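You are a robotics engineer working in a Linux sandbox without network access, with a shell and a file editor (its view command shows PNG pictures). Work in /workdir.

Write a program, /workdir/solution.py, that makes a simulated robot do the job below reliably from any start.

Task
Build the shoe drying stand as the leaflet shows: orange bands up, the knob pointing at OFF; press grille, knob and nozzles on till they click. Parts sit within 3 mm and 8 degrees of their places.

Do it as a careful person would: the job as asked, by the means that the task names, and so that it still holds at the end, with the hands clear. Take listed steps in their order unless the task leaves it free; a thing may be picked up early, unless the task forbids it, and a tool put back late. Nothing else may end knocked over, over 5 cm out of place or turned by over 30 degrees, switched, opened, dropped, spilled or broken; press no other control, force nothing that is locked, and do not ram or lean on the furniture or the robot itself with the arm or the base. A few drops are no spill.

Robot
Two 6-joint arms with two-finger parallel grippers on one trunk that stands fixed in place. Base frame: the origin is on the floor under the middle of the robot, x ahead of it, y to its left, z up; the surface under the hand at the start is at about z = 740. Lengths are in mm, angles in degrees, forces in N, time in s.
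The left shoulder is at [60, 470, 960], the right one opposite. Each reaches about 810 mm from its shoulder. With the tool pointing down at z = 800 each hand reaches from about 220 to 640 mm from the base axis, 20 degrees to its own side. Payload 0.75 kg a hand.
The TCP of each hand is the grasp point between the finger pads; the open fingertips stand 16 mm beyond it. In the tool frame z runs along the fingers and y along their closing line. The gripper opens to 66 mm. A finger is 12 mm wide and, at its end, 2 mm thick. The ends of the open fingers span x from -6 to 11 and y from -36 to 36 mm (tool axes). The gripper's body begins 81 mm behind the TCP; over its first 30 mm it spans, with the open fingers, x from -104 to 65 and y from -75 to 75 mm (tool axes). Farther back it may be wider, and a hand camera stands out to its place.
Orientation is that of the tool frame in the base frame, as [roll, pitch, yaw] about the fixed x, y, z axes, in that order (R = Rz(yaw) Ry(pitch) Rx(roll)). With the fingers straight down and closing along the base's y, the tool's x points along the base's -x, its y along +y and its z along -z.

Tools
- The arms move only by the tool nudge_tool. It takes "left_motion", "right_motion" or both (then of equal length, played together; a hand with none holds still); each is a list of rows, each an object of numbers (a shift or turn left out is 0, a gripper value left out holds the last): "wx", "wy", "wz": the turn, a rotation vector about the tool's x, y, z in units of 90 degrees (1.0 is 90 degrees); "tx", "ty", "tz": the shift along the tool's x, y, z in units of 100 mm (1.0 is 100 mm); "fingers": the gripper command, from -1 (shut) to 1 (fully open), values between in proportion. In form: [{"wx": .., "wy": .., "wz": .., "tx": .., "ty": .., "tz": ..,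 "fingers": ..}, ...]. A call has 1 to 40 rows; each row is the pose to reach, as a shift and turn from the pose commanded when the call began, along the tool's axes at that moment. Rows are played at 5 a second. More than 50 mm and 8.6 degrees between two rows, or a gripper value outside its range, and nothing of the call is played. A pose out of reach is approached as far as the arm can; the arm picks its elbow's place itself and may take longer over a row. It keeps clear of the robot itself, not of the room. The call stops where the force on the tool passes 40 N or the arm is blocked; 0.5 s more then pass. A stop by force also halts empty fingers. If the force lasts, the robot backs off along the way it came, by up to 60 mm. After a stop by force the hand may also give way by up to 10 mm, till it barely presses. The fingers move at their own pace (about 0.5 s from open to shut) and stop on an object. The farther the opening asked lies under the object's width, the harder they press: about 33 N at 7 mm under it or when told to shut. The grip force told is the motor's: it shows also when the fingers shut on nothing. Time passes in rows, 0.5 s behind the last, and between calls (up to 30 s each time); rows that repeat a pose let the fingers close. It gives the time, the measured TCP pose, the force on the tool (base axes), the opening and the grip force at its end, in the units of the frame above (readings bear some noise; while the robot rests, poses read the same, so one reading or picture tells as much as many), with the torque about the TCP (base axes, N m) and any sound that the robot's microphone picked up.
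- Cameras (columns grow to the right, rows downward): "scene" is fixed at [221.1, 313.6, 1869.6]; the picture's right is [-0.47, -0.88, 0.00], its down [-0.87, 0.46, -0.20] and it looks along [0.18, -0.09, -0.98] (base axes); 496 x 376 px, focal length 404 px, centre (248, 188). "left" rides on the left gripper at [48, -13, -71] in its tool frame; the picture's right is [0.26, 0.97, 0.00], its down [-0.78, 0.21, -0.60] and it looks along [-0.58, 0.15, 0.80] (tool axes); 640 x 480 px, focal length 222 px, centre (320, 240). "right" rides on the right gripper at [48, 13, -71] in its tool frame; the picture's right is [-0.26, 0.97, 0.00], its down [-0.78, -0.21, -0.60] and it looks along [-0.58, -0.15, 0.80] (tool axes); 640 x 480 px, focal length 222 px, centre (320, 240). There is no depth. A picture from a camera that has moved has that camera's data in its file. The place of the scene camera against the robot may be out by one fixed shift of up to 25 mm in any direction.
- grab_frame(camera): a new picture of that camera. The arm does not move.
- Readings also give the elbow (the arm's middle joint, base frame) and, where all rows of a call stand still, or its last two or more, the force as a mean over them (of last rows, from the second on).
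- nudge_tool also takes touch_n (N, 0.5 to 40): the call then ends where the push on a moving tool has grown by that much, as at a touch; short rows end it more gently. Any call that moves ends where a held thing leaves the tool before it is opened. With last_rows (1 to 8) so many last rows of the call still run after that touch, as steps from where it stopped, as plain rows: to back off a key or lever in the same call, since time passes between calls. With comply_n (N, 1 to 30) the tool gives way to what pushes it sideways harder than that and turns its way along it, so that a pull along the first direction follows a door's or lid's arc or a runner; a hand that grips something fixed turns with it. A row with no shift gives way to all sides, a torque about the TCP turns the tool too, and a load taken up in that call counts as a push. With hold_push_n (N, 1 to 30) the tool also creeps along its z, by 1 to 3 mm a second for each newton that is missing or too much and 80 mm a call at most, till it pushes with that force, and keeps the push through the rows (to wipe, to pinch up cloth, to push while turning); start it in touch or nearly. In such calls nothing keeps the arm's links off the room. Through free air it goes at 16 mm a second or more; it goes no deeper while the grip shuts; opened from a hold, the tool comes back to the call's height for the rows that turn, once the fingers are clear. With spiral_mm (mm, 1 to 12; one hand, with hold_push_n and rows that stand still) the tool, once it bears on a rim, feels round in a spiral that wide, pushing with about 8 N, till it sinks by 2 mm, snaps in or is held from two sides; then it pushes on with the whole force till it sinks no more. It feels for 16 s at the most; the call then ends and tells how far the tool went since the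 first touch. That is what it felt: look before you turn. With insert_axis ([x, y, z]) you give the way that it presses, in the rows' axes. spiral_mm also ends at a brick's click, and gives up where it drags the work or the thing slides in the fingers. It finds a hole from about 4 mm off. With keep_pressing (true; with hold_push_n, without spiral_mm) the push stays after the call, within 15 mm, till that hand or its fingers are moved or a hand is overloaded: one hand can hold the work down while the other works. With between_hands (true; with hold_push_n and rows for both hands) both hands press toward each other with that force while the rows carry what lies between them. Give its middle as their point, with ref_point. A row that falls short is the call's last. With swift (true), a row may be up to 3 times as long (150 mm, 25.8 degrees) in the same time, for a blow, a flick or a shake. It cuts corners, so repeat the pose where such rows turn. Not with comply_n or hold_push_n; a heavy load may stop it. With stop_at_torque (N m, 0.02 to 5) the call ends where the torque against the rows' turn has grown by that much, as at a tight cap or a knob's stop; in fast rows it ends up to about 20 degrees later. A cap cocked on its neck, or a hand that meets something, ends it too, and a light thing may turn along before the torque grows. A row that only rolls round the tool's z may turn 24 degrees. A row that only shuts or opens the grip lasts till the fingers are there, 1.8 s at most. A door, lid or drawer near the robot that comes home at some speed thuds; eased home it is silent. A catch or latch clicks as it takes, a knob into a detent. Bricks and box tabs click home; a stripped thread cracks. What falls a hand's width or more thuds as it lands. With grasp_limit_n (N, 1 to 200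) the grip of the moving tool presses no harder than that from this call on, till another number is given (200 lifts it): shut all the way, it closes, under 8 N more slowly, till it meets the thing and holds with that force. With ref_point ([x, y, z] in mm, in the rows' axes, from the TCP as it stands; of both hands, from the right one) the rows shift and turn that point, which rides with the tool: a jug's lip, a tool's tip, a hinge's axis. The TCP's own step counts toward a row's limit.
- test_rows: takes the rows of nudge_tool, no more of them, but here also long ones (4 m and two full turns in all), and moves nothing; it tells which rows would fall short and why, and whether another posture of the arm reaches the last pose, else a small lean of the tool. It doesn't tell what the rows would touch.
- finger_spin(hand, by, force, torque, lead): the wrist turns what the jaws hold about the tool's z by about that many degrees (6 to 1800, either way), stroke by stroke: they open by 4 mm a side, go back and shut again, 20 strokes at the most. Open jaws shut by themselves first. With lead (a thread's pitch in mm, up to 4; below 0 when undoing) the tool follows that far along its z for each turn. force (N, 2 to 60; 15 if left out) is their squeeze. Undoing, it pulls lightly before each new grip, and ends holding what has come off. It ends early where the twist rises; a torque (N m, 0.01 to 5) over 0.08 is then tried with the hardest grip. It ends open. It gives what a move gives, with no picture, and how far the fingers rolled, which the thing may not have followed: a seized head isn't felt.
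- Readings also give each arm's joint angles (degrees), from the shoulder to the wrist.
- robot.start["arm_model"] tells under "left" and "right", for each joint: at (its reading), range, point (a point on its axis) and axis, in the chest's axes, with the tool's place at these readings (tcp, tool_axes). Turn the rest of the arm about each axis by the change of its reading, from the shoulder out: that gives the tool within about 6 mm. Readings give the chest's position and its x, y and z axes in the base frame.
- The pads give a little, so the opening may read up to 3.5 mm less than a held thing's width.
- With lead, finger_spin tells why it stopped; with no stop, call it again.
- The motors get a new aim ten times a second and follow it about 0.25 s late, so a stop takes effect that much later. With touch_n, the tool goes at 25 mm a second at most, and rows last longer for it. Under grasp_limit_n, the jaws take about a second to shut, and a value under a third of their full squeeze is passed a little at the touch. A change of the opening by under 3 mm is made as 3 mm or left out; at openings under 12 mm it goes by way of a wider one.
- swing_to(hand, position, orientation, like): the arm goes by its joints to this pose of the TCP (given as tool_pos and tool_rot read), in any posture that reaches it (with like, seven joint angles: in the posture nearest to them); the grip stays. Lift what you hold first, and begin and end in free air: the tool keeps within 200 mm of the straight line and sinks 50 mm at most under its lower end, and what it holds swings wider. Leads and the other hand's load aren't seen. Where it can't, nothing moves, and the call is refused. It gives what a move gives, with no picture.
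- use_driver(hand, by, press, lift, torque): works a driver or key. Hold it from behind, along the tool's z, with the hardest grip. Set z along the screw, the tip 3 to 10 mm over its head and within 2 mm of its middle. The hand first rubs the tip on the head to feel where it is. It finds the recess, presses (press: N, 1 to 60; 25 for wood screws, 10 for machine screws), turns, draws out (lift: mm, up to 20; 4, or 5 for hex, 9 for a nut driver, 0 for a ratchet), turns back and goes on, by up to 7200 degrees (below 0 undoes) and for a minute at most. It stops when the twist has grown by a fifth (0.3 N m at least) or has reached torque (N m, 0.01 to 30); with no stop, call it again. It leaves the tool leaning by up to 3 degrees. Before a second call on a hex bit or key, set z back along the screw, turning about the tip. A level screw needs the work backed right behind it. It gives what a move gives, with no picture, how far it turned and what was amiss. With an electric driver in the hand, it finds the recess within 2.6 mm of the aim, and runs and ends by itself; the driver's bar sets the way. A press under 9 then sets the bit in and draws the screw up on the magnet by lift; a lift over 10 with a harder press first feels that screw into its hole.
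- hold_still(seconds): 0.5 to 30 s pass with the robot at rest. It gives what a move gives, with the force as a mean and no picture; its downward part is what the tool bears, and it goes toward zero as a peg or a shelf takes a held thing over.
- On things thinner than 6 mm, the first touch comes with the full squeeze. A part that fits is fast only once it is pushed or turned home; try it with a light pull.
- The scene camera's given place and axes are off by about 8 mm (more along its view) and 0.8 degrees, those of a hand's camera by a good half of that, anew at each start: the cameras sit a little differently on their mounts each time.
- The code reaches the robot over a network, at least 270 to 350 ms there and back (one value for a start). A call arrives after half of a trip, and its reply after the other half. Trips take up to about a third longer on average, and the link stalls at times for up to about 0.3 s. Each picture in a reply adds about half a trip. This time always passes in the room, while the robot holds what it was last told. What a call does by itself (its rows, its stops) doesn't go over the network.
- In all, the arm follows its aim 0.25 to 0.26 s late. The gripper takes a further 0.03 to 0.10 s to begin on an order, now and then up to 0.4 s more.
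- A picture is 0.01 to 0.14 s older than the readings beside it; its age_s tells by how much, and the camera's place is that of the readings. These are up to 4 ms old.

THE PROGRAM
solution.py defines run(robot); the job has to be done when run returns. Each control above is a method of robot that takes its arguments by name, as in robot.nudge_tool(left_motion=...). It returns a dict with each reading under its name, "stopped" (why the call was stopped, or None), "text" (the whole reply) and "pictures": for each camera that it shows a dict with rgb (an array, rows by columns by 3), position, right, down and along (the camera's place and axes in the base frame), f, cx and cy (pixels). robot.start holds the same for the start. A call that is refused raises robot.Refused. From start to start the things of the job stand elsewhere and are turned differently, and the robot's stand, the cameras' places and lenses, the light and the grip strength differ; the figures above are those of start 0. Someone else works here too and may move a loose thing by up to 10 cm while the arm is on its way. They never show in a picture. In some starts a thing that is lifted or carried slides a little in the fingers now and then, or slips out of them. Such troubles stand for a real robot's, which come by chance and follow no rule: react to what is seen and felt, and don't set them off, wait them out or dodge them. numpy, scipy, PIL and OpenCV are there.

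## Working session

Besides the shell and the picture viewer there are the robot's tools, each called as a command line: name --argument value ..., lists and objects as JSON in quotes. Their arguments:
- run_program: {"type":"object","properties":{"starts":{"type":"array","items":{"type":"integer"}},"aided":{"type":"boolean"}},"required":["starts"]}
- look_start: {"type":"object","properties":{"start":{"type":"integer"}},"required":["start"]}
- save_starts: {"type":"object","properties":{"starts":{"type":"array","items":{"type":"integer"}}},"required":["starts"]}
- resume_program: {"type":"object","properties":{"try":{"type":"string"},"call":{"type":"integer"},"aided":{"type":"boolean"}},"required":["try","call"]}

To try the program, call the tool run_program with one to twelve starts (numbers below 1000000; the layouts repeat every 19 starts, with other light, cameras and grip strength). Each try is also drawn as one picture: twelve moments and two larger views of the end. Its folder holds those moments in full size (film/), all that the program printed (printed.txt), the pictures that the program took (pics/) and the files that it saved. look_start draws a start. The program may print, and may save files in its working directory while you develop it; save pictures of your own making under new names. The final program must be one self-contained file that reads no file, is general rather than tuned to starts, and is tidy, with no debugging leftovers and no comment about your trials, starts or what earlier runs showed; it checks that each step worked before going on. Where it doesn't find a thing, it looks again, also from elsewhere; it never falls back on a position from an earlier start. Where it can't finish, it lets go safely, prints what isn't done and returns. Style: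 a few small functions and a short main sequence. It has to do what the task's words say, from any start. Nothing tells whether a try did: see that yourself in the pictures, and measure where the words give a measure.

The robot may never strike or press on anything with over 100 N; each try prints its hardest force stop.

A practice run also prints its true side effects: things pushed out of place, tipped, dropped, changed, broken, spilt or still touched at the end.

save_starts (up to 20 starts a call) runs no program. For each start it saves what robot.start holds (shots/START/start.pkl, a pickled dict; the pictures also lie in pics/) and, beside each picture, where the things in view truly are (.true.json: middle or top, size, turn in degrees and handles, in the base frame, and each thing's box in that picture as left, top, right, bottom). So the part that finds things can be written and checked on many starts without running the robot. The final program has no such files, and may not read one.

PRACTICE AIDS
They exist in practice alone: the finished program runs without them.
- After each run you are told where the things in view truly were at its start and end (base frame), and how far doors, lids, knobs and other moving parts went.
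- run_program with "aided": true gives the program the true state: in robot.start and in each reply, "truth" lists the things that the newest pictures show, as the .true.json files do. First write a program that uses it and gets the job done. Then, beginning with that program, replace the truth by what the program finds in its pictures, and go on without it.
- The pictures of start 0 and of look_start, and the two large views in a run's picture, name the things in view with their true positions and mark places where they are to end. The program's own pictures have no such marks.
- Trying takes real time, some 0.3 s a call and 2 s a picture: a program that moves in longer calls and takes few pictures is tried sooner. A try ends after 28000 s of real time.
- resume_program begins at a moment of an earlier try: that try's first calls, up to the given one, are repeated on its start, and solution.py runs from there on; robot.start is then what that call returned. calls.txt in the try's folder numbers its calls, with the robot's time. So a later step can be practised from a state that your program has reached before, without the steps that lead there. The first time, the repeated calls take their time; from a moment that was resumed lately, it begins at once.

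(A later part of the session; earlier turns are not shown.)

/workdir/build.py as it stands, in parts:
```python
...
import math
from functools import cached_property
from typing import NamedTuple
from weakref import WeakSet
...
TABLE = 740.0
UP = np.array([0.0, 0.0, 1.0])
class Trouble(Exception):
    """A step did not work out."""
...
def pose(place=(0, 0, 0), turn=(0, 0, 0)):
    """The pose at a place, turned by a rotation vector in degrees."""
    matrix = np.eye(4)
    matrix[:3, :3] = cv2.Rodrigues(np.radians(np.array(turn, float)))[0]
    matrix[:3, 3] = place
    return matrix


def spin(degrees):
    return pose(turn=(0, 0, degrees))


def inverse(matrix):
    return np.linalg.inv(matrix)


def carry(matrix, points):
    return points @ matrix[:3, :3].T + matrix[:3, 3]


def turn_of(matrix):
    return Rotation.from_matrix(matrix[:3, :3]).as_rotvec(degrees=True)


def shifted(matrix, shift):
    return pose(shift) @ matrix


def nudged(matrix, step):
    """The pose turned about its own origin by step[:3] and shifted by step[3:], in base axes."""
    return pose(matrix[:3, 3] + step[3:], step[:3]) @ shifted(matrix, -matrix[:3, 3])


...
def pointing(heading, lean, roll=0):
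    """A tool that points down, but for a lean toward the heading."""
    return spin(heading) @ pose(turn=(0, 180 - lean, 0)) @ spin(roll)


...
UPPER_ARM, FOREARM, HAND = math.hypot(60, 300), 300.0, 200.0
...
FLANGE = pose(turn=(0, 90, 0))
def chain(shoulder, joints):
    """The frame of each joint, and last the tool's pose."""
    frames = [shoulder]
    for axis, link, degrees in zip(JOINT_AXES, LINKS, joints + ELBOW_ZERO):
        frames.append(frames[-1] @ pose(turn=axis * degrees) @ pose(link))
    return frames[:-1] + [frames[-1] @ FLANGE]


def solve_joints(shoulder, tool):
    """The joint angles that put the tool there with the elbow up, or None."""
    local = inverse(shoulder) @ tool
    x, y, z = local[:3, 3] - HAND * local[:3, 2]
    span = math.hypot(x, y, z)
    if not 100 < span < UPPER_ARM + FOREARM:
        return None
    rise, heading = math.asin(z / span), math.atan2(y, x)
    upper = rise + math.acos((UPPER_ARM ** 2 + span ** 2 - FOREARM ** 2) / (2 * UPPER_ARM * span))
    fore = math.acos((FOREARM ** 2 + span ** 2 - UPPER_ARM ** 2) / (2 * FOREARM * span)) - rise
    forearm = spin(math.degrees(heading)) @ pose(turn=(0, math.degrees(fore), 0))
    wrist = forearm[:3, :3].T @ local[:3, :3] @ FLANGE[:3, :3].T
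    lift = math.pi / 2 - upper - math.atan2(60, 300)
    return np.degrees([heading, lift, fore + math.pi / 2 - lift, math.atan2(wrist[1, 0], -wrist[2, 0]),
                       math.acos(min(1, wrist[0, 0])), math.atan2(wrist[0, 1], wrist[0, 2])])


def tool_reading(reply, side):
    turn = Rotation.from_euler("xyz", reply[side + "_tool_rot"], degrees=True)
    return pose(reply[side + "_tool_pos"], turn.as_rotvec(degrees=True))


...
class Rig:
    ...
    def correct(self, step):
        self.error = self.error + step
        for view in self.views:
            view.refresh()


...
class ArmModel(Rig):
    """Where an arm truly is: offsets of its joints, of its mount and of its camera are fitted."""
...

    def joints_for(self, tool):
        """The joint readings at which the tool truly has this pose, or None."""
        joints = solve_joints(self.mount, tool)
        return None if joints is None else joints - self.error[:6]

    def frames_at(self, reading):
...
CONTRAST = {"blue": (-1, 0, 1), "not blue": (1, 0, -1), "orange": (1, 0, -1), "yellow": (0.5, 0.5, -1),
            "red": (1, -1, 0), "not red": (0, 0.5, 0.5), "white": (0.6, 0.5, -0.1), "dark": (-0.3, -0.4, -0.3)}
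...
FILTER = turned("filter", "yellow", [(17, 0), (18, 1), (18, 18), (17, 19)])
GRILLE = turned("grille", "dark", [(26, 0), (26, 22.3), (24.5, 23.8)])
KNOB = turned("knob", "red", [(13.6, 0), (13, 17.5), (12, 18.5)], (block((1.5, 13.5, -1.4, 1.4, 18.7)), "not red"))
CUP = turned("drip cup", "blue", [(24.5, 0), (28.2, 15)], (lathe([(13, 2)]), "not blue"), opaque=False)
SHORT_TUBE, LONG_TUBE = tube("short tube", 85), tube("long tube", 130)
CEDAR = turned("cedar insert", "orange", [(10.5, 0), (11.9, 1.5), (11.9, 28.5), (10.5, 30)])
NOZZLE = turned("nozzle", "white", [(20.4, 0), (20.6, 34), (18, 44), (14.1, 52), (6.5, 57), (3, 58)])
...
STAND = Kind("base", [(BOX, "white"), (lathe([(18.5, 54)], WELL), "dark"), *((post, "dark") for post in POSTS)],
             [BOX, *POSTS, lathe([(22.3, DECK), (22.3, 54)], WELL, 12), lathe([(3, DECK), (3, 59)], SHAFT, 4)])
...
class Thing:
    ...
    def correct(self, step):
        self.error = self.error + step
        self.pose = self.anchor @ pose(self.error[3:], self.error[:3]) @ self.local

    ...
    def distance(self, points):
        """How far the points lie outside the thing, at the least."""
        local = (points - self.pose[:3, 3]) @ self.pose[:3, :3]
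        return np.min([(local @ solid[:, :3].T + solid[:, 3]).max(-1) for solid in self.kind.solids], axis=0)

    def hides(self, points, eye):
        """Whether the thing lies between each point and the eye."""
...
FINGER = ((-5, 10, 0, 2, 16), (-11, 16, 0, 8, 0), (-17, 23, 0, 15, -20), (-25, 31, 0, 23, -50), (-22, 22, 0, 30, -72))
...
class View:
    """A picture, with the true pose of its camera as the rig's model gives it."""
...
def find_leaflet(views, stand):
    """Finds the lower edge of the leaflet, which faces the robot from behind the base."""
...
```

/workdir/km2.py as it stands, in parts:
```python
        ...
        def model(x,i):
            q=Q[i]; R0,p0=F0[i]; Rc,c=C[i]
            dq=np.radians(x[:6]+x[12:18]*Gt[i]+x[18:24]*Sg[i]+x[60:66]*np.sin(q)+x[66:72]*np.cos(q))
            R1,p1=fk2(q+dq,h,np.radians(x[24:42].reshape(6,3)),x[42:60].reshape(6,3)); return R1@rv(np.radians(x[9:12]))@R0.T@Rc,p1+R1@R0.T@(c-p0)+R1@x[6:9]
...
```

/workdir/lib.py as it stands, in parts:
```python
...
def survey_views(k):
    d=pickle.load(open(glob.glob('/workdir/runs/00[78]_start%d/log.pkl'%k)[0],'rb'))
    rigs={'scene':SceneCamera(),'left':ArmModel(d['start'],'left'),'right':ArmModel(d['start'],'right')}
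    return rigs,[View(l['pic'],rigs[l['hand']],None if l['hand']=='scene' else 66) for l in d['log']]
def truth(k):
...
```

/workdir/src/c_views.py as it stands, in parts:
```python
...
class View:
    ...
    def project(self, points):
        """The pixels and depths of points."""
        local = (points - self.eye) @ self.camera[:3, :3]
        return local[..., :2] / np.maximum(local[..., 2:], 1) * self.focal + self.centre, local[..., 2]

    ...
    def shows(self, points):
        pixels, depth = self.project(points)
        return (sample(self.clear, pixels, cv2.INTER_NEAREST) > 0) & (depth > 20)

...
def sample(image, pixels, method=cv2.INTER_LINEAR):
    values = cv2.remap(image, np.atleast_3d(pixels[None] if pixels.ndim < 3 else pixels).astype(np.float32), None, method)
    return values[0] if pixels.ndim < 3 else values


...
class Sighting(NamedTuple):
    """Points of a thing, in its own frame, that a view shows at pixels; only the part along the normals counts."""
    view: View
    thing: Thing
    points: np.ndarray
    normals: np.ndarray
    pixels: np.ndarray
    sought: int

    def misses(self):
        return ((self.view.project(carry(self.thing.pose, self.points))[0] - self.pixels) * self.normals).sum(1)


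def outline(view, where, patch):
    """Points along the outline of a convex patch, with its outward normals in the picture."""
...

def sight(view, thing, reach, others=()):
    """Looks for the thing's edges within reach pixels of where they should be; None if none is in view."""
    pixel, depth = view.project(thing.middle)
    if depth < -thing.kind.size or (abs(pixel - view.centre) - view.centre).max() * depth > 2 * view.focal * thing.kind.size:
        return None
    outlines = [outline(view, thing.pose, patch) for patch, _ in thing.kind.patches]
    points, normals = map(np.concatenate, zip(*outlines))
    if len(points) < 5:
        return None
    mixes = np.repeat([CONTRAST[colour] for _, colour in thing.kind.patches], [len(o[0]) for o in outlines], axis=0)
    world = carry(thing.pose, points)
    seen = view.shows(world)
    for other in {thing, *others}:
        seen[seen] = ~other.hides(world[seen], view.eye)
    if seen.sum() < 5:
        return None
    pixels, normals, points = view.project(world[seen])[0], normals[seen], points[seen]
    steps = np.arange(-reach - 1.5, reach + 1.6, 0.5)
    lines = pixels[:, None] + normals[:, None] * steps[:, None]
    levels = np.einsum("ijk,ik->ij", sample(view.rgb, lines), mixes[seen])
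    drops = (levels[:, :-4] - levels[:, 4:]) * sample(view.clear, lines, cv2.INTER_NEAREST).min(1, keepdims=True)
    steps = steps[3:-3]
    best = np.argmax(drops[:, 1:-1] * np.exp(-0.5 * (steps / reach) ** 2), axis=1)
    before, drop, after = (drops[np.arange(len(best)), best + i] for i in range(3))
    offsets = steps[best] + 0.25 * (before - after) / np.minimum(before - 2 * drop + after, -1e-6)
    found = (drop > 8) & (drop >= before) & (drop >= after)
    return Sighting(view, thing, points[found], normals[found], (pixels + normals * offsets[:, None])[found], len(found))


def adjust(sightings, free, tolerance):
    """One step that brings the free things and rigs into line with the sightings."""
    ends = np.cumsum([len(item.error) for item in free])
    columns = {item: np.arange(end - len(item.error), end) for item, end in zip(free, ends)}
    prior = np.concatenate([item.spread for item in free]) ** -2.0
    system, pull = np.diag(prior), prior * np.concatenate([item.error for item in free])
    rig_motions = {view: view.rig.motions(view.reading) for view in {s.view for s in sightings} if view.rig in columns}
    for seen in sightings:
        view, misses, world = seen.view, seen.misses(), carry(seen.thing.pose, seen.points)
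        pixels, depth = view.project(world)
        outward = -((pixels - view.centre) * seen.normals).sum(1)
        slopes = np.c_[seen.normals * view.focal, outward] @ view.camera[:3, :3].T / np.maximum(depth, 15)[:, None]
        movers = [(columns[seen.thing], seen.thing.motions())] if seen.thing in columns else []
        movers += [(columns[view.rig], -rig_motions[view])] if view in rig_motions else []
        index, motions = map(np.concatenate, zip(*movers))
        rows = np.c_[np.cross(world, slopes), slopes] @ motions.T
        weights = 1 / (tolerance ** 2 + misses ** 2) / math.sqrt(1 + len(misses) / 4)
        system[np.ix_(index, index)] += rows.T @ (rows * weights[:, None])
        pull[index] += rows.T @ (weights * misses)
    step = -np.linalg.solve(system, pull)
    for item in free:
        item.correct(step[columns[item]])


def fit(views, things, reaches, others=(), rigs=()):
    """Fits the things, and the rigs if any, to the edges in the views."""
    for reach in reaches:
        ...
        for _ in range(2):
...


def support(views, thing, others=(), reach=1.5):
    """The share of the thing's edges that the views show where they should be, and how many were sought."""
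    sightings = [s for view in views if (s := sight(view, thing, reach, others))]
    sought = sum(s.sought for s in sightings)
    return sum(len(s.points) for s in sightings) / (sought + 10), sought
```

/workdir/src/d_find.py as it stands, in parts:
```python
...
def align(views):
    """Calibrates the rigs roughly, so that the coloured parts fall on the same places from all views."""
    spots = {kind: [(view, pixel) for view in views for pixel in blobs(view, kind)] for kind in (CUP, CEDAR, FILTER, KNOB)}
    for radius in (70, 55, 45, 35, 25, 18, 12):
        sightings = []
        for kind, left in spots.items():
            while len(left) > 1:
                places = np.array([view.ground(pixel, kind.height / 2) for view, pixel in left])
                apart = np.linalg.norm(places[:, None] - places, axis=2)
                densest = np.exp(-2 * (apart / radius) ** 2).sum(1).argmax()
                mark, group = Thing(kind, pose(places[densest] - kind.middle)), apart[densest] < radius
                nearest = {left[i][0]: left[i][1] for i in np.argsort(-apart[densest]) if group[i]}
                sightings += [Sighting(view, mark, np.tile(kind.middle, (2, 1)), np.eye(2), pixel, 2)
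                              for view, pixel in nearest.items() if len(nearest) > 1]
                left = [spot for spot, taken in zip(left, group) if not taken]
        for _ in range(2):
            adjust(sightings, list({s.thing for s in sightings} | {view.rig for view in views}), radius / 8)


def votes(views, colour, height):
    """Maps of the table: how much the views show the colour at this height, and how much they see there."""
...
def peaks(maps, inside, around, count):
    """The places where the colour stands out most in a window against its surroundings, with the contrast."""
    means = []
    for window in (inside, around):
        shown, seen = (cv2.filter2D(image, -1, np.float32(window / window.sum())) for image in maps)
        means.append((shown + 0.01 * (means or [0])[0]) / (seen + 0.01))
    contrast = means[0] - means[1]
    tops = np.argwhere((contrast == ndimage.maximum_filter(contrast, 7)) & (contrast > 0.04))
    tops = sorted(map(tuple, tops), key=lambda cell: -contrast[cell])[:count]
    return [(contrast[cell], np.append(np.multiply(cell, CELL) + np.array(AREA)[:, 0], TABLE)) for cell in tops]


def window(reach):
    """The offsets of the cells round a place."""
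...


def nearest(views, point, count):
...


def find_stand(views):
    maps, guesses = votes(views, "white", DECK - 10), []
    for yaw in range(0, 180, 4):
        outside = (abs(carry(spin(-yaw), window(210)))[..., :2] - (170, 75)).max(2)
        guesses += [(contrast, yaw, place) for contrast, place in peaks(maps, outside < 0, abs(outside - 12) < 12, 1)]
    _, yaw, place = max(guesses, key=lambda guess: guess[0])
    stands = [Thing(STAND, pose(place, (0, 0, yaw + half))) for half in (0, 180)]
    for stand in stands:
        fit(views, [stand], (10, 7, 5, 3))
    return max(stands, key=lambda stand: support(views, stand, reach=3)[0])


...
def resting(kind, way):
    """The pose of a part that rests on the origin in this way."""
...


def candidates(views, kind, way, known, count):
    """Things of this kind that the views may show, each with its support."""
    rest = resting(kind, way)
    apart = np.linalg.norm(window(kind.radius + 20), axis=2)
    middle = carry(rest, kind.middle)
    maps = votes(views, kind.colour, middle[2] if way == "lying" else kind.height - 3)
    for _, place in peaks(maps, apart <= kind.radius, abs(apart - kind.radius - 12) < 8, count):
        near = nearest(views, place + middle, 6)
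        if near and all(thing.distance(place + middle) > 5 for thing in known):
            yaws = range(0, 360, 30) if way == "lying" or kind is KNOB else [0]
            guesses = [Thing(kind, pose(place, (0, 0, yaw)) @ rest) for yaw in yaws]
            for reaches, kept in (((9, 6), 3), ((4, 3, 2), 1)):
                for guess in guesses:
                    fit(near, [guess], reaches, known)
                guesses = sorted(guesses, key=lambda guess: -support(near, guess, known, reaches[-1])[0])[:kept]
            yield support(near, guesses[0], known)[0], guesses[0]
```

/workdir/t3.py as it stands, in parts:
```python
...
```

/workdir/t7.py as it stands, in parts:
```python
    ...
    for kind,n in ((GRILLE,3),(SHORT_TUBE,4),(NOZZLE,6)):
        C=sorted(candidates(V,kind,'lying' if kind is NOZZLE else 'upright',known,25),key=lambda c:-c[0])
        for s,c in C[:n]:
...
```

View /workdir/v/a.png

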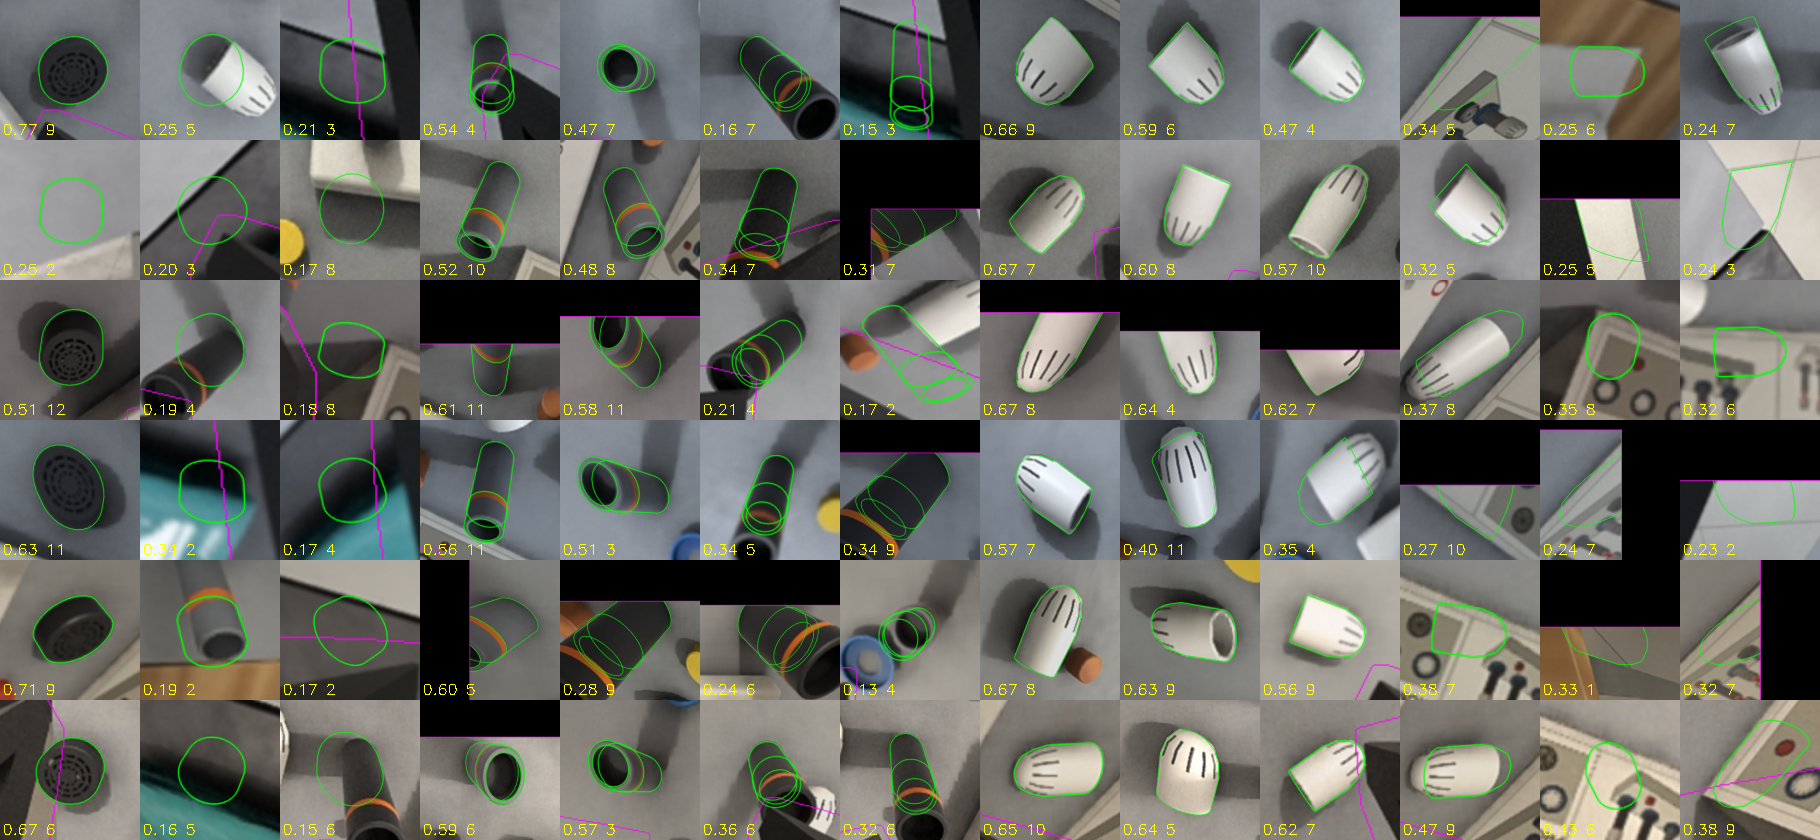

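```bash
cd /workdir; python - <<'EOF'
s=open('src/c_views.py').read()
a=s.index('def sight(view'); b=s.index('def adjust(')
s=s[:a]+'''def edges(view, thing, others):
    """The thing's edges that the view should show: points, normals and colour mixes; None if there are none."""
    pixel, depth = view.project(thing.middle)
    if depth < -thing.kind.size or (abs(pixel - view.centre) - view.centre).max() * depth > 2 * view.focal * thing.kind.size:
        return None
    outlines = [outline(view, thing.pose, patch) for patch, _ in thing.kind.patches]
    points, normals = map(np.concatenate, zip(*outlines))
    if len(points) < 5:
        return None
    mixes = np.repeat([CONTRAST[colour] for _, colour in thing.kind.patches], [len(o[0]) for o in outlines], axis=0)
    world = carry(thing.pose, points)
    seen = view.shows(world)
    for other in {thing, *others}:
        seen[seen] = ~other.hides(world[seen], view.eye)
    return (points[seen], normals[seen], mixes[seen]) if seen.sum() >= 5 else None


def sight(view, thing, reach, others):
    """Looks for the thing's edges within reach pixels of where they should be."""
    if not (expected := edges(view, thing, others)):
        return None
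    points, normals, mixes = expected
    pixels, steps = view.project(carry(thing.pose, points))[0], np.arange(-reach - 1.5, reach + 1.6, 0.5)
    lines = pixels[:, None] + normals[:, None] * steps[:, None]
    levels = np.einsum("ijk,ik->ij", sample(view.rgb, lines), mixes)
    drops = (levels[:, :-4] - levels[:, 4:]) * sample(view.clear, lines, cv2.INTER_NEAREST).min(1, keepdims=True)
    steps = steps[3:-3]
    best = np.argmax(drops[:, 1:-1] * np.exp(-0.5 * (steps / reach) ** 2), axis=1)
    before, drop, after = (drops[np.arange(len(best)), best + i] for i in range(3))
    offsets = steps[best] + 0.25 * (before - after) / np.minimum(before - 2 * drop + after, -1e-6)
    found = (drop > 8) & (drop >= before) & (drop >= after)
    return Sighting(view, thing, points[found], normals[found], (pixels + normals * offsets[:, None])[found])


def support(views, thing, others=(), shifts=np.zeros(3), span=1.2):
    """How well the views bear out the thing's edges, up to 1; with several shifts, for each of them."""
    shifts, total, count = np.reshape(shifts, (-1, 1, 3)), 0, 20
    for view in views:
        if expected := edges(view, thing, others):
            points, normals, mixes = (part[::1 if len(shifts) == 1 else 1 + len(part) // 30] for part in expected)
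            pixels = view.project(carry(thing.pose, points) + shifts)[0]
            drops = ((sample(view.rgb, pixels - span * normals) - sample(view.rgb, pixels + span * normals)) * mixes).sum(2)
            total = total + (np.clip(drops / 20, -1, 1) * sample(view.clear, pixels, cv2.INTER_NEAREST)).sum(1)
            count += len(points)
    return (total / count + np.zeros(len(shifts))).squeeze()[()]


'''+s[b:]
s=s[:s.index('\n\ndef support(views, thing, others=(), reach')]
s=s.replace("    sought: int\n","")
open('src/c_views.py','w').write(s)
s=open('src/d_find.py').read()
s=s.replace("np.eye(2), pixel, 2)","np.eye(2), pixel)").replace("support(views, stand, reach=3)[0]","support(views, stand, span=2)")
a=s.index('def candidates(')
s=s[:a]+'''def settle(views, kind, guesses, known, reach=20):
    """The thing, shifted by up to reach from one of the guessed poses, that the views bear out best."""
    shifts = window(reach).reshape(-1, 3)
    scores = np.array([support(views, Thing(kind, guess), known, shifts, 2.5) for guess in guesses])
    things = [Thing(kind, shifted(guesses[i], shifts[scores[i].argmax()])) for i in np.argsort(-scores.max(1))[:2]]
    for thing in things:
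        fit(views, [thing], (4, 3, 2), known)
    return max(((support(views, thing, known), thing) for thing in things), key=lambda pair: pair[0])


def candidates(views, kind, way, known, count=40):
    """Things of this kind that the views may show, each with its support."""
    rest = resting(kind, way)
    apart = np.linalg.norm(window(kind.radius + 20), axis=2)
    middle = carry(rest, kind.middle)
    maps = votes(views, kind.colour, middle[2] if way == "lying" else kind.height - 3)
    for _, place in peaks(maps, apart <= kind.radius, abs(apart - kind.radius - 12) < 8, count):
        near = nearest(views, place + middle, 5)
        if near and all(thing.distance(place + middle) > 5 for thing in known):
            yaws = range(0, 360, 24) if way == "lying" or kind is KNOB else [0]
            score, thing = settle(near, kind, [pose(place, (0, 0, yaw)) @ rest for yaw in yaws], known)
            if all(other.distance(thing.middle) > 0.8 * kind.radius for other in known):
                yield score, thing
'''
s=s.replace("    contrast = means[0] - means[1]\n","    contrast = (means[0] - means[1]) * maps[1] / (maps[1] + 0.3)\n").replace("contrast > 0.04","contrast > 0.02")
open('src/d_find.py','w').write(s)
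EOF
sed -i 's/known,25)/known)/' t7.py t6.py; time python t7.py 0 5 10 7 12 16
```

```text
real	0m23.977s
user	0m23.615s
sys	0m0.174s
```

View /workdir/v/a.png

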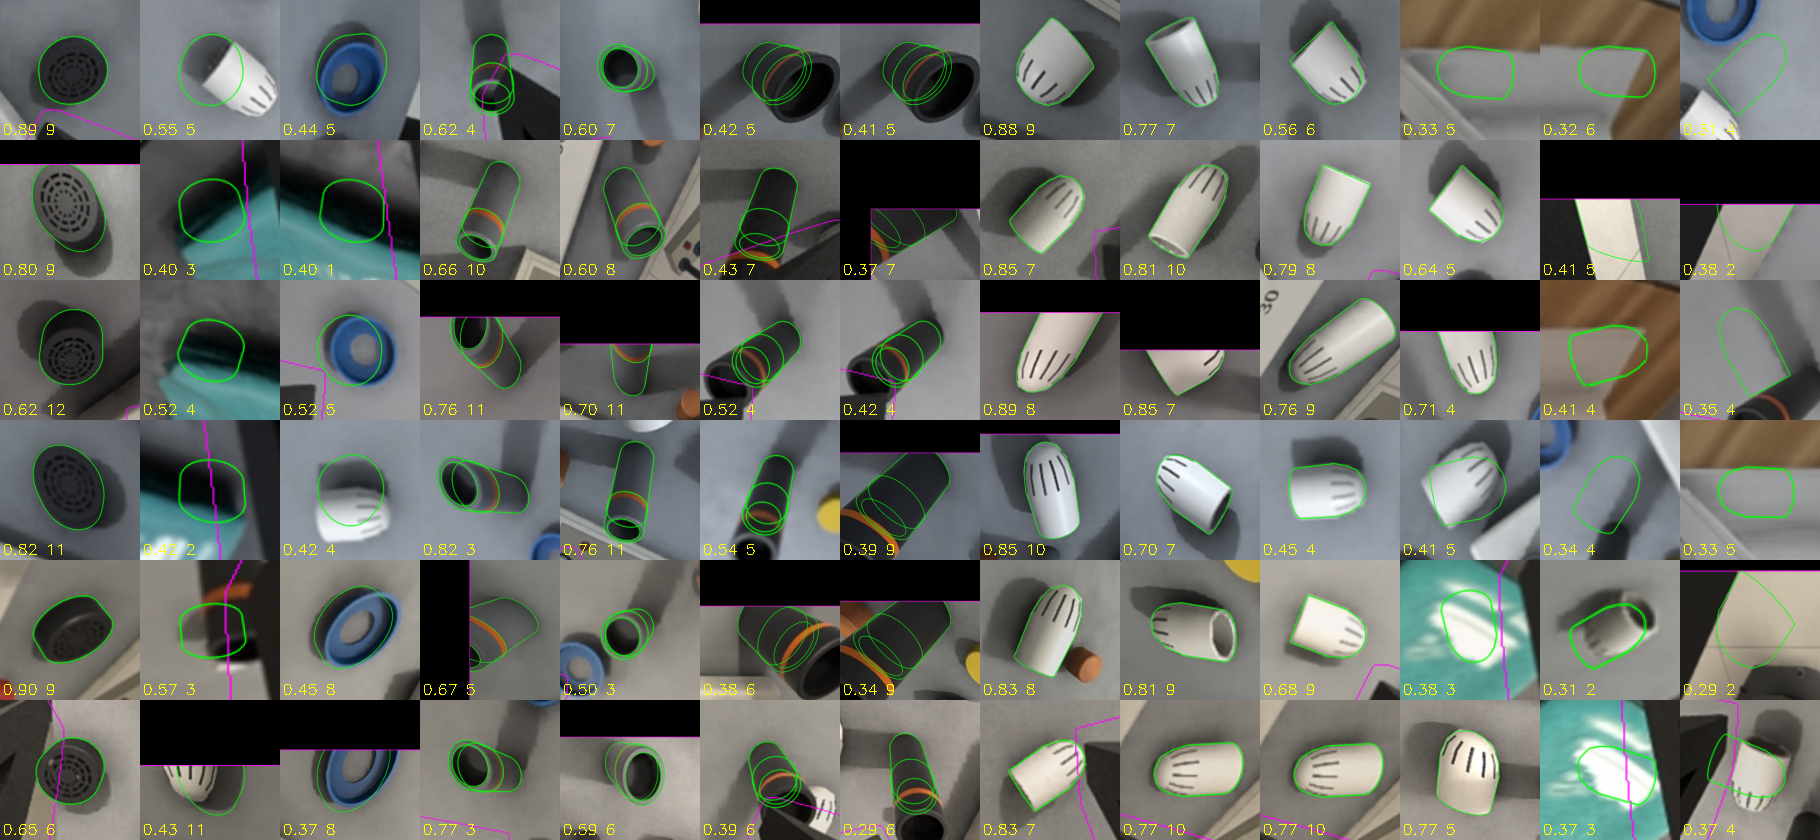

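```bash
cd /workdir
python - <<'EOF'
s=open('src/a_arm.py').read()
a=s.index('def solve_joints'); b=s.index('def tool_reading')
s=s[:a]+'''def solve_joints(shoulder, tools):
    """The joint angles that put the tool at each pose with the elbow up; nan where it is out of reach."""
    local = inverse(shoulder) @ tools
    x, y, z = np.moveaxis(local[..., :3, 3] - HAND * local[..., :3, 2], -1, 0)
    span = np.sqrt(x * x + y * y + z * z)
    span = np.where((span > 100) & (span < UPPER_ARM + FOREARM), span, np.nan)
    rise, heading = np.arcsin(z / span), np.arctan2(y, x)
    upper = rise + np.arccos((UPPER_ARM ** 2 + span ** 2 - FOREARM ** 2) / (2 * UPPER_ARM * span))
    fore = np.arccos((FOREARM ** 2 + span ** 2 - UPPER_ARM ** 2) / (2 * FOREARM * span)) - rise
    along = np.stack([np.cos(heading) * np.cos(fore), np.sin(heading) * np.cos(fore), -np.sin(fore)], -1)
    across = np.stack([-np.sin(heading), np.cos(heading), 0 * heading], -1)
    wrist = np.stack([along, across, np.cross(along, across)], -2) @ local[..., :3, :3] @ FLANGE[:3, :3].T
    lift = np.pi / 2 - upper - math.atan2(60, 300)
    return np.degrees(np.stack([heading, lift, fore + np.pi / 2 - lift, np.arctan2(wrist[..., 1, 0], -wrist[..., 2, 0]),
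                                np.arccos(np.clip(wrist[..., 0, 0], -1, 1)),
                                np.arctan2(wrist[..., 0, 1], wrist[..., 0, 2])], -1))


'''+s[b:]
s=s.replace('''    def joints_for(self, tool):
        """The joint readings at which the tool truly has this pose, or None."""
        joints = solve_joints(self.mount, tool)
        return None if joints is None else joints - self.error[:6]
''','''    def joints_for(self, tools):
        """The joint readings at which the tool truly has these poses."""
        return solve_joints(self.mount, tools) - self.error[:6]
''')
open('src/a_arm.py','w').write(s)
EOF
cat > src/e_reach.py <<'EOF'

# ---------------------------------------------------------------- reach and clearance

HAND_BOXES = (((-22, 22), (-75, 75), (-95, -72)), ((43, 65), (-23, 23), (-88, -68)),
              ((-38, 15), (-20, 20), (-135, -95)), ((-112, -62), (-22, 22), (-135, -95)))


@lru_cache
def hand_points(gap):
    """Points all over the hand in the tool frame, and the radius of a ball round each."""
    sections = np.array([[np.interp(z, [row[4] for row in FINGER[::-1]], column[::-1]) for column in zip(*FINGER)]
                         for z in (16, 10, 3, -6, -16, -27, -38, -50, -62)])
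    points = [(x, side * (gap / 2 + y), z) for x0, x1, y0, y1, z in sections
              for x in (x0, (x0 + x1) / 2, x1) for y in (y0, y1) for side in (-1, 1)]
    for box in HAND_BOXES:
        points += product(*(np.linspace(low, high, 2 + (high - low) // 24) for low, high in box))
    return np.array(points + [(0, 0, -150), (0, 0, -180), (0, 0, -215)]), np.r_[np.zeros(len(points)), 38, 38, 42]


def clearance(points, radii, things, floor=0):
    """For each set of balls, its distance from the things and from the table (plus floor), up to 40 mm."""
    room = np.minimum(points[..., 2] - TABLE + floor - radii, 40)
    radii = np.broadcast_to(radii, room.shape)
    for thing in things:
        near = ((points - thing.middle) ** 2).sum(-1) < (thing.kind.size + radii + 30) ** 2
        if near.any():
            room[near] = np.minimum(room[near], thing.distance(points[near]) - radii[near])
    return room.min(-1)


def hand_clearance(tools, gap, things, floor=0, load=None):
    """The clearance of the hand at each pose; load holds the points of a carried part in the tool frame."""
    points, radii = hand_points(round(gap))
    if load is not None:
        points, radii = np.r_[points, load], np.r_[radii, np.zeros(len(load))]
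    return clearance(points @ tools[:, :3, :3].transpose(0, 2, 1) + tools[:, None, :3, 3], radii, things, floor)


def strain(joints):
    """A cost of postures that grows toward the joints' limits and singular points, and is infinite there."""
    heading, lift, elbow, roll, bend, twist = np.moveaxis(joints, -1, 0)
    margins = np.array([(elbow - 27) / 35, (160 - elbow) / 25, (lift + 60) / 25, (66 - lift) / 10, (110 - abs(heading)) / 20,
                        (125 - abs(roll)) / 60, (bend - 16) / 25, (121 - bend) / 15, (168 - abs(twist)) / 40])
    return np.where((margins > 0).all(0), 2 * (np.maximum(1 - margins, 0) ** 2).sum(0), np.inf)


def raised(model, tool, height):
    """The tool lifted to the height, and drawn toward the shoulder as far as the reach asks for."""
    inward = (model.shoulder[:3, 3] - tool[:3, 3]) * (1, 1, 0)
    tools = np.array([shifted(tool, UP * max(0, height - tool[2, 3]) + inward * share) for share in np.arange(0, 0.5, 0.02)])
    return tools[np.isfinite(strain(model.joints_for(tools))).argmax()]


def straight(model, start, end):
    """Joint angles along the straight way between two poses."""
    step = np.r_[turn_of(end @ inverse(start)), end[:3, 3] - start[:3, 3]]
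    shares = np.linspace(0, 1, 2 + int(np.linalg.norm(step) / 10))
    return model.joints_for(np.array([nudged(start, step * share) for share in shares]))


def route(model, start, end, gap, things, load=None):
    """Joint angles along the lowest clear way: straight up, across and straight down."""
    best = -np.inf, None
    for height in range(int(max(start[2, 3], end[2, 3])), 1200, 25):
        rise, fall = straight(model, start, raised(model, start, height)), straight(model, raised(model, end, height), end)
        path = np.r_[rise, np.linspace(rise[-1], fall[0], 3 + int(abs(fall[0] - rise[-1]).max() / 2))[1:-1], fall]
        if np.isnan(path).any():
            continue
        frames = np.array([model.frames(joints) for joints in path])
        tools, forearms = frames[:, -1], np.linspace(frames[:, 2, :3, 3], frames[:, 4, :3, 3], 7, axis=1)
        room = np.minimum(hand_clearance(tools, gap, things, 10, load), clearance(forearms, 40, things))
        needed = np.minimum.reduce([np.full(len(path), 22), *(
            room[i] - 3 + 0.3 * np.linalg.norm((tools - tools[i])[:, :2].reshape(-1, 8) * (60, 60, 60, 1, 60, 60, 60, 1), axis=1)
            for i in (0, -1))])
        best = max(best, ((room - needed).min(), path), key=lambda pair: pair[0])
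        if best[0] >= 0:
            break
    if best[0] < -12:
        raise Trouble("no clear way")
    return best[1]
EOF
cat > src/f_hand.py <<'EOF'

# ---------------------------------------------------------------- moving an arm

OPEN = 66
REST = {"left": shifted(pointing(35, 0), (320, 660, 1060)), "right": shifted(pointing(0, 0), (330, -470, 1060))}
RAMP = (0.12, 0.3, 0.55, 0.8)


def numbers(values):
    return [float(value) for value in values]


def row_for(step, **more):
    """The row of nudge_tool for a step in the tool frame."""
    return dict(zip(("wx", "wy", "wz", "tx", "ty", "tz"), numbers([*turn_of(step) / 90, *step[:3, 3] / 100])), **more)


def gripper_value(gap):
    return float(np.clip(gap / 33 - 1, -1, 1))


class Arm:
    """One arm. Its soft joints are commanded ahead of their goals by their sag and their friction."""

    def __init__(self, robot, side):
        self.robot, self.side, self.model = robot, side, ArmModel(robot.start, side)
        self.reply, self.command, self.slack, self.held = robot.start, None, np.zeros(6), None

    @property
    def joints(self):
        return solve_joints(self.model.shoulder, tool_reading(self.reply, self.side))

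    @property
    def tool(self):
        return self.model.frames(self.joints)[-1]

    @property
    def gap(self):
        return self.reply[self.side + "_finger_gap"]

    def look(self):
        return View(self.robot.grab_frame(camera=self.side)["pictures"][self.side], self.model, self.gap)

    def nudge(self, rows, **options):
        self.reply = self.robot.nudge_tool(**{self.side + "_motion": rows}, **options)

    def swing(self, tool):
        """Goes by the joints to a pose as the readings give it; for free air only."""
        turn = Rotation.from_matrix(tool[:3, :3]).as_euler("xyz", degrees=True)
        self.reply = self.robot.swing_to(hand=self.side, position=numbers(tool[:3, 3]), orientation=numbers(turn))
        self.command, self.slack = tool, np.zeros(6)

    def servo(self, joints):
        """The sag and the friction of each joint in this posture, in degrees."""
        _, _, elbow, _, wrist, _, tool = (frame[:3, 3] - self.model.shoulder[:3, 3] for frame in chain(self.model.shoulder, joints))
        outward = spin(joints[0])[:3, 0]
        load = (0.96 * elbow + 0.9 * wrist + 0.5 * tool) @ outward * 0.0098
        return np.array([0, 0.1 - 0.15 * load, -0.45, 0, 0, 0]), np.array([0.15, 0.5 + 0.03 * load, 0.33, 0.15, 0.15, 0.15])

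    def play(self, aims, **more):
        """Commands these joint angles, one row each."""
        tools = [chain(self.model.shoulder, joints)[-1] for joints in aims]
        for first in range(0, len(tools), 40):
            self.nudge([row_for(inverse(self.command) @ tool, **more) for tool in tools[first:first + 40]])
            self.command = tools[first:first + 40][-1]
            if self.reply["stopped"]:
                self.command = tool_reading(self.reply, self.side)
                raise Trouble("the arm was stopped: " + str(self.reply["stopped"]))

    def follow(self, path, speed=1.0, **more):
        """Moves along a path of joint angles, easing in and out."""
        tools = np.array([chain(self.model.shoulder, joints)[-1] for joints in path])
        lengths = [max(math.dist(a[:3, 3], b[:3, 3]) / 32, np.linalg.norm(turn_of(inverse(a) @ b)) / 6.5) / speed + 1e-6
                   for a, b in zip(tools, tools[1:])]
        ends = np.r_[0, np.cumsum(lengths)]
        steps = [0.5]
        while sum(steps) < ends[-1]:
            count = len(steps) + 1
            steps = [min(1, 0.3 * (i + 1), 0.2 * (count - i)) for i in range(count)]
        goals = np.array([np.interp(np.r_[0, np.cumsum(steps)] * ends[-1] / sum(steps), ends, column) for column in path.T]).T
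        aims = []
        for before, goal in zip(goals, goals[1:]):
            sag, friction = self.servo(goal)
            self.slack = np.clip(self.slack + np.clip((goal - before) / 0.08, -1.2, 1.2), -1, 1)
            aims.append(goal + sag + self.slack * friction)
        self.play(aims, **more)

    def glide(self, tool, speed=0.5, **more):
        path = straight(self.model, self.tool, tool)
        if np.isnan(path).any():
            raise Trouble("out of reach")
        self.follow(path, speed, **more)

    def home_in(self, tool, tolerance=1.0, tries=4):
        """Corrects what the joints fell short or ran over."""
        goal = self.model.joints_for(tool)
        for _ in range(tries):
            miss = (tool - self.tool)[:3, 3] * (1, 1, 0.5)
            if np.linalg.norm(miss) < tolerance:
                break
            short = goal - self.joints
            short *= abs(short) > (0.04, 0.06, 0.08, 0.25, 0.2, 0.5)
            slack = np.where(short, np.sign(short), self.slack)
            aim = solve_joints(self.model.shoulder, self.command) + short + 0.85 * (slack - self.slack) * self.servo(goal)[1]
            self.slack = slack
            self.play([aim, aim])
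EOF
python - <<'EOF'
s=open('/workdir/src/a_arm.py').read()
s=s.replace("from functools import cached_property\n","from functools import cached_property, lru_cache\nfrom itertools import product\n")
open('/workdir/src/a_arm.py','w').write(s)
EOF
cat > src/g_plan.py <<'EOF'

# ---------------------------------------------------------------- planning a move

LEANS, ROLLS, TURNS = (0, 12, 24, 36, 48, 60, 72, 90, 110, 130, 156, 180), (0, 180), range(0, 360, 15)
# Where the pads take a part: how high on it, and how far the fingertips reach past that point.
HOLDS = {FILTER: (14, 6), GRILLE: (15, 9), KNOB: (12, 7), CUP: (13.5, 8), CEDAR: (22, 7),
         SHORT_TUBE: (62, 15), LONG_TUBE: (100, 15), NOZZLE: (23, 13)}
HOVER = 70


@lru_cache
def grasps(kind):
    """Tool poses in the part's frame, by lean, roll and turn about the part's axis."""
    height, depth = HOLDS[kind]
    return np.array([[[shifted(pointing(turn, lean, roll), UP * height) @ pose((-1.5, 0, depth - 16))
                       for turn in TURNS] for roll in ROLLS] for lean in LEANS])


def opening(kind):
    return min(OPEN, 2 * kind.radius + 20)


def hold_costs(arms, kind, where, things=None):
    """The cost of each grasp of a part at this pose, for each arm; without things, their nearness is left out."""
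    tools = where @ grasps(kind)
    above = pose(UP * HOVER) @ tools
    costs = np.array([np.maximum(strain(arm.model.joints_for(tools)), 0.7 * strain(arm.model.joints_for(above))) for arm in arms])
    costs += np.where(tools[..., 2, 2] < 0.05, 1.5 * (1 + tools[..., 2, 2]) + 20 * tools[..., 2, 1] ** 2, np.inf)
    if things is not None:
        usable = np.isfinite(costs).any(0)
        room = hand_clearance(tools[usable], opening(kind), things, 10)
        costs[:, usable] += np.where(room > 3, 4 * np.maximum(1 - room / 16, 0) ** 2, np.inf)
    return costs


def best_carry(kind, picks, drops):
    """The cheapest pair of grasps that hold the part alike: its cost, and the index of each."""
    costs = picks[..., :, None] + drops[..., None, :]
    if kind is KNOB:
        costs = costs + np.where(np.eye(len(TURNS)), 0, np.inf)
    *hold, pick, drop = np.unravel_index(costs.argmin(), costs.shape)
    return costs.min(), (*hold, pick), (*hold, drop)


class Move(NamedTuple):
    arm: Arm
    pick: np.ndarray
    goal: np.ndarray
    final: bool


def plan(arms, part, seat, things, spots):
    """The next move of a part: onto its seat if one arm can do that well, else to a spot from where one can."""
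    kind = part.kind
    picks, seats = hold_costs(arms, kind, part.pose, things), hold_costs(arms, kind, seat, things)
    options = [(*best_carry(kind, picks, seats), seat)]

    def by_way_of(where, obstacles):
        stops = hold_costs(arms, kind, where, obstacles)
        cost, pick, drop = best_carry(kind, picks, stops)
        return cost + best_carry(kind, stops, seats)[0] + 1.5, pick, drop, where

    if options[0][0] > 2.5:
        ways = ["lying"] if kind is NOZZLE else ["upright"] if part.pose[2, 2] > 0.9 else ["upright", "lying"]
        stops = [pose(spot, (0, 0, yaw)) @ resting(kind, way) for spot in spots for way in ways
                 for yaw in (range(0, 360, 30) if way == "lying" or kind is KNOB else [0])]
        stops = [where for where in stops if clearance(carry(where, kind.corners), 0, things, 40) > 18]
        for hope, *_, where in sorted((by_way_of(where, None) for where in stops), key=lambda option: option[0])[:60]:
            if hope > min(option[0] for option in options) - 0.3:
                break
            options.append(by_way_of(where, things))
    cost, pick, drop, where = min(options, key=lambda option: option[0])
    if not np.isfinite(cost):
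        raise Trouble("no grasp leads there")
    grasp = grasps(kind)[pick[1:]]
    return Move(arms[pick[0]], grasp, where @ grasps(kind)[drop[1:]] @ inverse(grasp), where is seat), cost, pick, drop
EOF
cat > mkworld.py <<'EOF'
from lib import *
# offline survey of each start -> worlds.pkl (development only)
COUNTS={CUP:4,CEDAR:4,FILTER:1,KNOB:1,GRILLE:1,SHORT_TUBE:2,LONG_TUBE:2,NOZZLE:4}
cal=pickle.load(open('truecal.pkl','rb'))
for k in map(int,sys.argv[1:]):
    rigs,V=survey_views(k)
    for h in rigs: rigs[h].correct(cal[k][h])
    T=truth(k); stand=[t for t in T if t.kind is STAND][0]; known=T+[find_leaflet(V[1:],stand)]; out=[]
    for kind in (KNOB,GRILLE,NOZZLE):
        for s,c in sorted(candidates(V,kind,'lying' if kind is NOZZLE else 'upright',known,60),key=lambda c:-c[0]):
            if sum(t.kind is kind for t in known)<COUNTS[kind] and all(t.distance(c.middle)>15 for t in known): known.append(c); out.append((kind.name,round(s,2)))
    print(k,out)
    st=pickle.load(open(f'shots/{k}/start.pkl','rb'))
    pickle.dump(dict(key=st['left_tool_pos'],cal=cal[k],things=[(t.kind.name,t.pose) for t in known]),open(f'worlds/{k}.pkl','wb'))
EOF
mkdir -p worlds; (python mkworld.py 0 1 2 3 4 5 6 7 8 9 > o1.txt 2>&1 &  python mkworld.py 10 11 12 13 14 15 16 17 18 > o2.txt 2>&1; wait); cat o1.txt o2.txt
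```

```text
0 [('knob', np.float64(0.88)), ('grille', np.float64(0.89)), ('nozzle', np.float64(0.88)), ('nozzle', np.float64(0.84))]
1 [('knob', np.float64(0.86)), ('grille', np.float64(0.92)), ('nozzle', np.float64(0.88)), ('nozzle', np.float64(0.83))]
2 [('knob', np.float64(0.89)), ('grille', np.float64(0.8)), ('nozzle', np.float64(0.88)), ('nozzle', np.float64(0.86))]
3 [('knob', np.float64(0.9)), ('grille', np.float64(0.89)), ('nozzle', np.float64(0.87)), ('nozzle', np.float64(0.83))]
4 [('knob', np.float64(0.89)), ('grille', np.float64(0.88)), ('nozzle', np.float64(0.85)), ('nozzle', np.float64(0.79))]
5 [('knob', np.float64(0.87)), ('grille', np.float64(0.8)), ('nozzle', np.float64(0.85)), ('nozzle', np.float64(0.83))]
6 [('knob', np.float64(0.78)), ('grille', np.float64(0.9)), ('nozzle', np.float64(0.9)), ('nozzle', np.float64(0.86))]
7 [('knob', np.float64(0.88)), ('grille', np.float64(0.82)), ('nozzle', np.float64(0.85)), ('nozzle', np.float64(0.7))]
8 [('knob', np.float64(0.86)), ('grille', np.float64(0.89)), ('nozzle', np.float64(0.84)), ('nozzle', np.float64(0.83))]
9 [('knob', np.float64(0.88)), ('grille', np.float64(0.84)), ('nozzle', np.float64(0.85)), ('nozzle', np.float64(0.83))]
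10 [('knob', np.float64(0.85)), ('grille', np.float64(0.62)), ('nozzle', np.float64(0.89)), ('nozzle', np.float64(0.89))]
11 [('knob', np.float64(0.85)), ('grille', np.float64(0.81)), ('nozzle', np.float64(0.8)), ('nozzle', np.float64(0.71))]
12 [('knob', np.float64(0.85)), ('grille', np.float64(0.9)), ('nozzle', np.float64(0.83)), ('nozzle', np.float64(0.82))]
13 [('knob', np.float64(0.84)), ('grille', np.float64(0.76)), ('nozzle', np.float64(0.9)), ('nozzle', np.float64(0.87))]
14 [('knob', np.float64(0.88)), ('grille', np.float64(0.87)), ('nozzle', np.float64(0.92)), ('nozzle', np.float64(0.9))]
15 [('knob', np.float64(0.83)), ('grille', np.float64(0.91)), ('nozzle', np.float64(0.86)), ('nozzle', np.float64(0.82))]
16 [('knob', np.float64(0.86)), ('grille', np.float64(0.65)), ('nozzle', np.float64(0.86)), ('nozzle', np.float64(0.84))]
17 [('knob', np.float64(0.84)), ('grille', np.float64(0.89)), ('nozzle', np.float64(0.94)), ('nozzle', np.float64(0.89))]
18 [('knob', np.float64(0.89)), ('grille', np.float64(0.8)), ('nozzle', np.float64(0.9)), ('nozzle', np.float64(0.87))]
```

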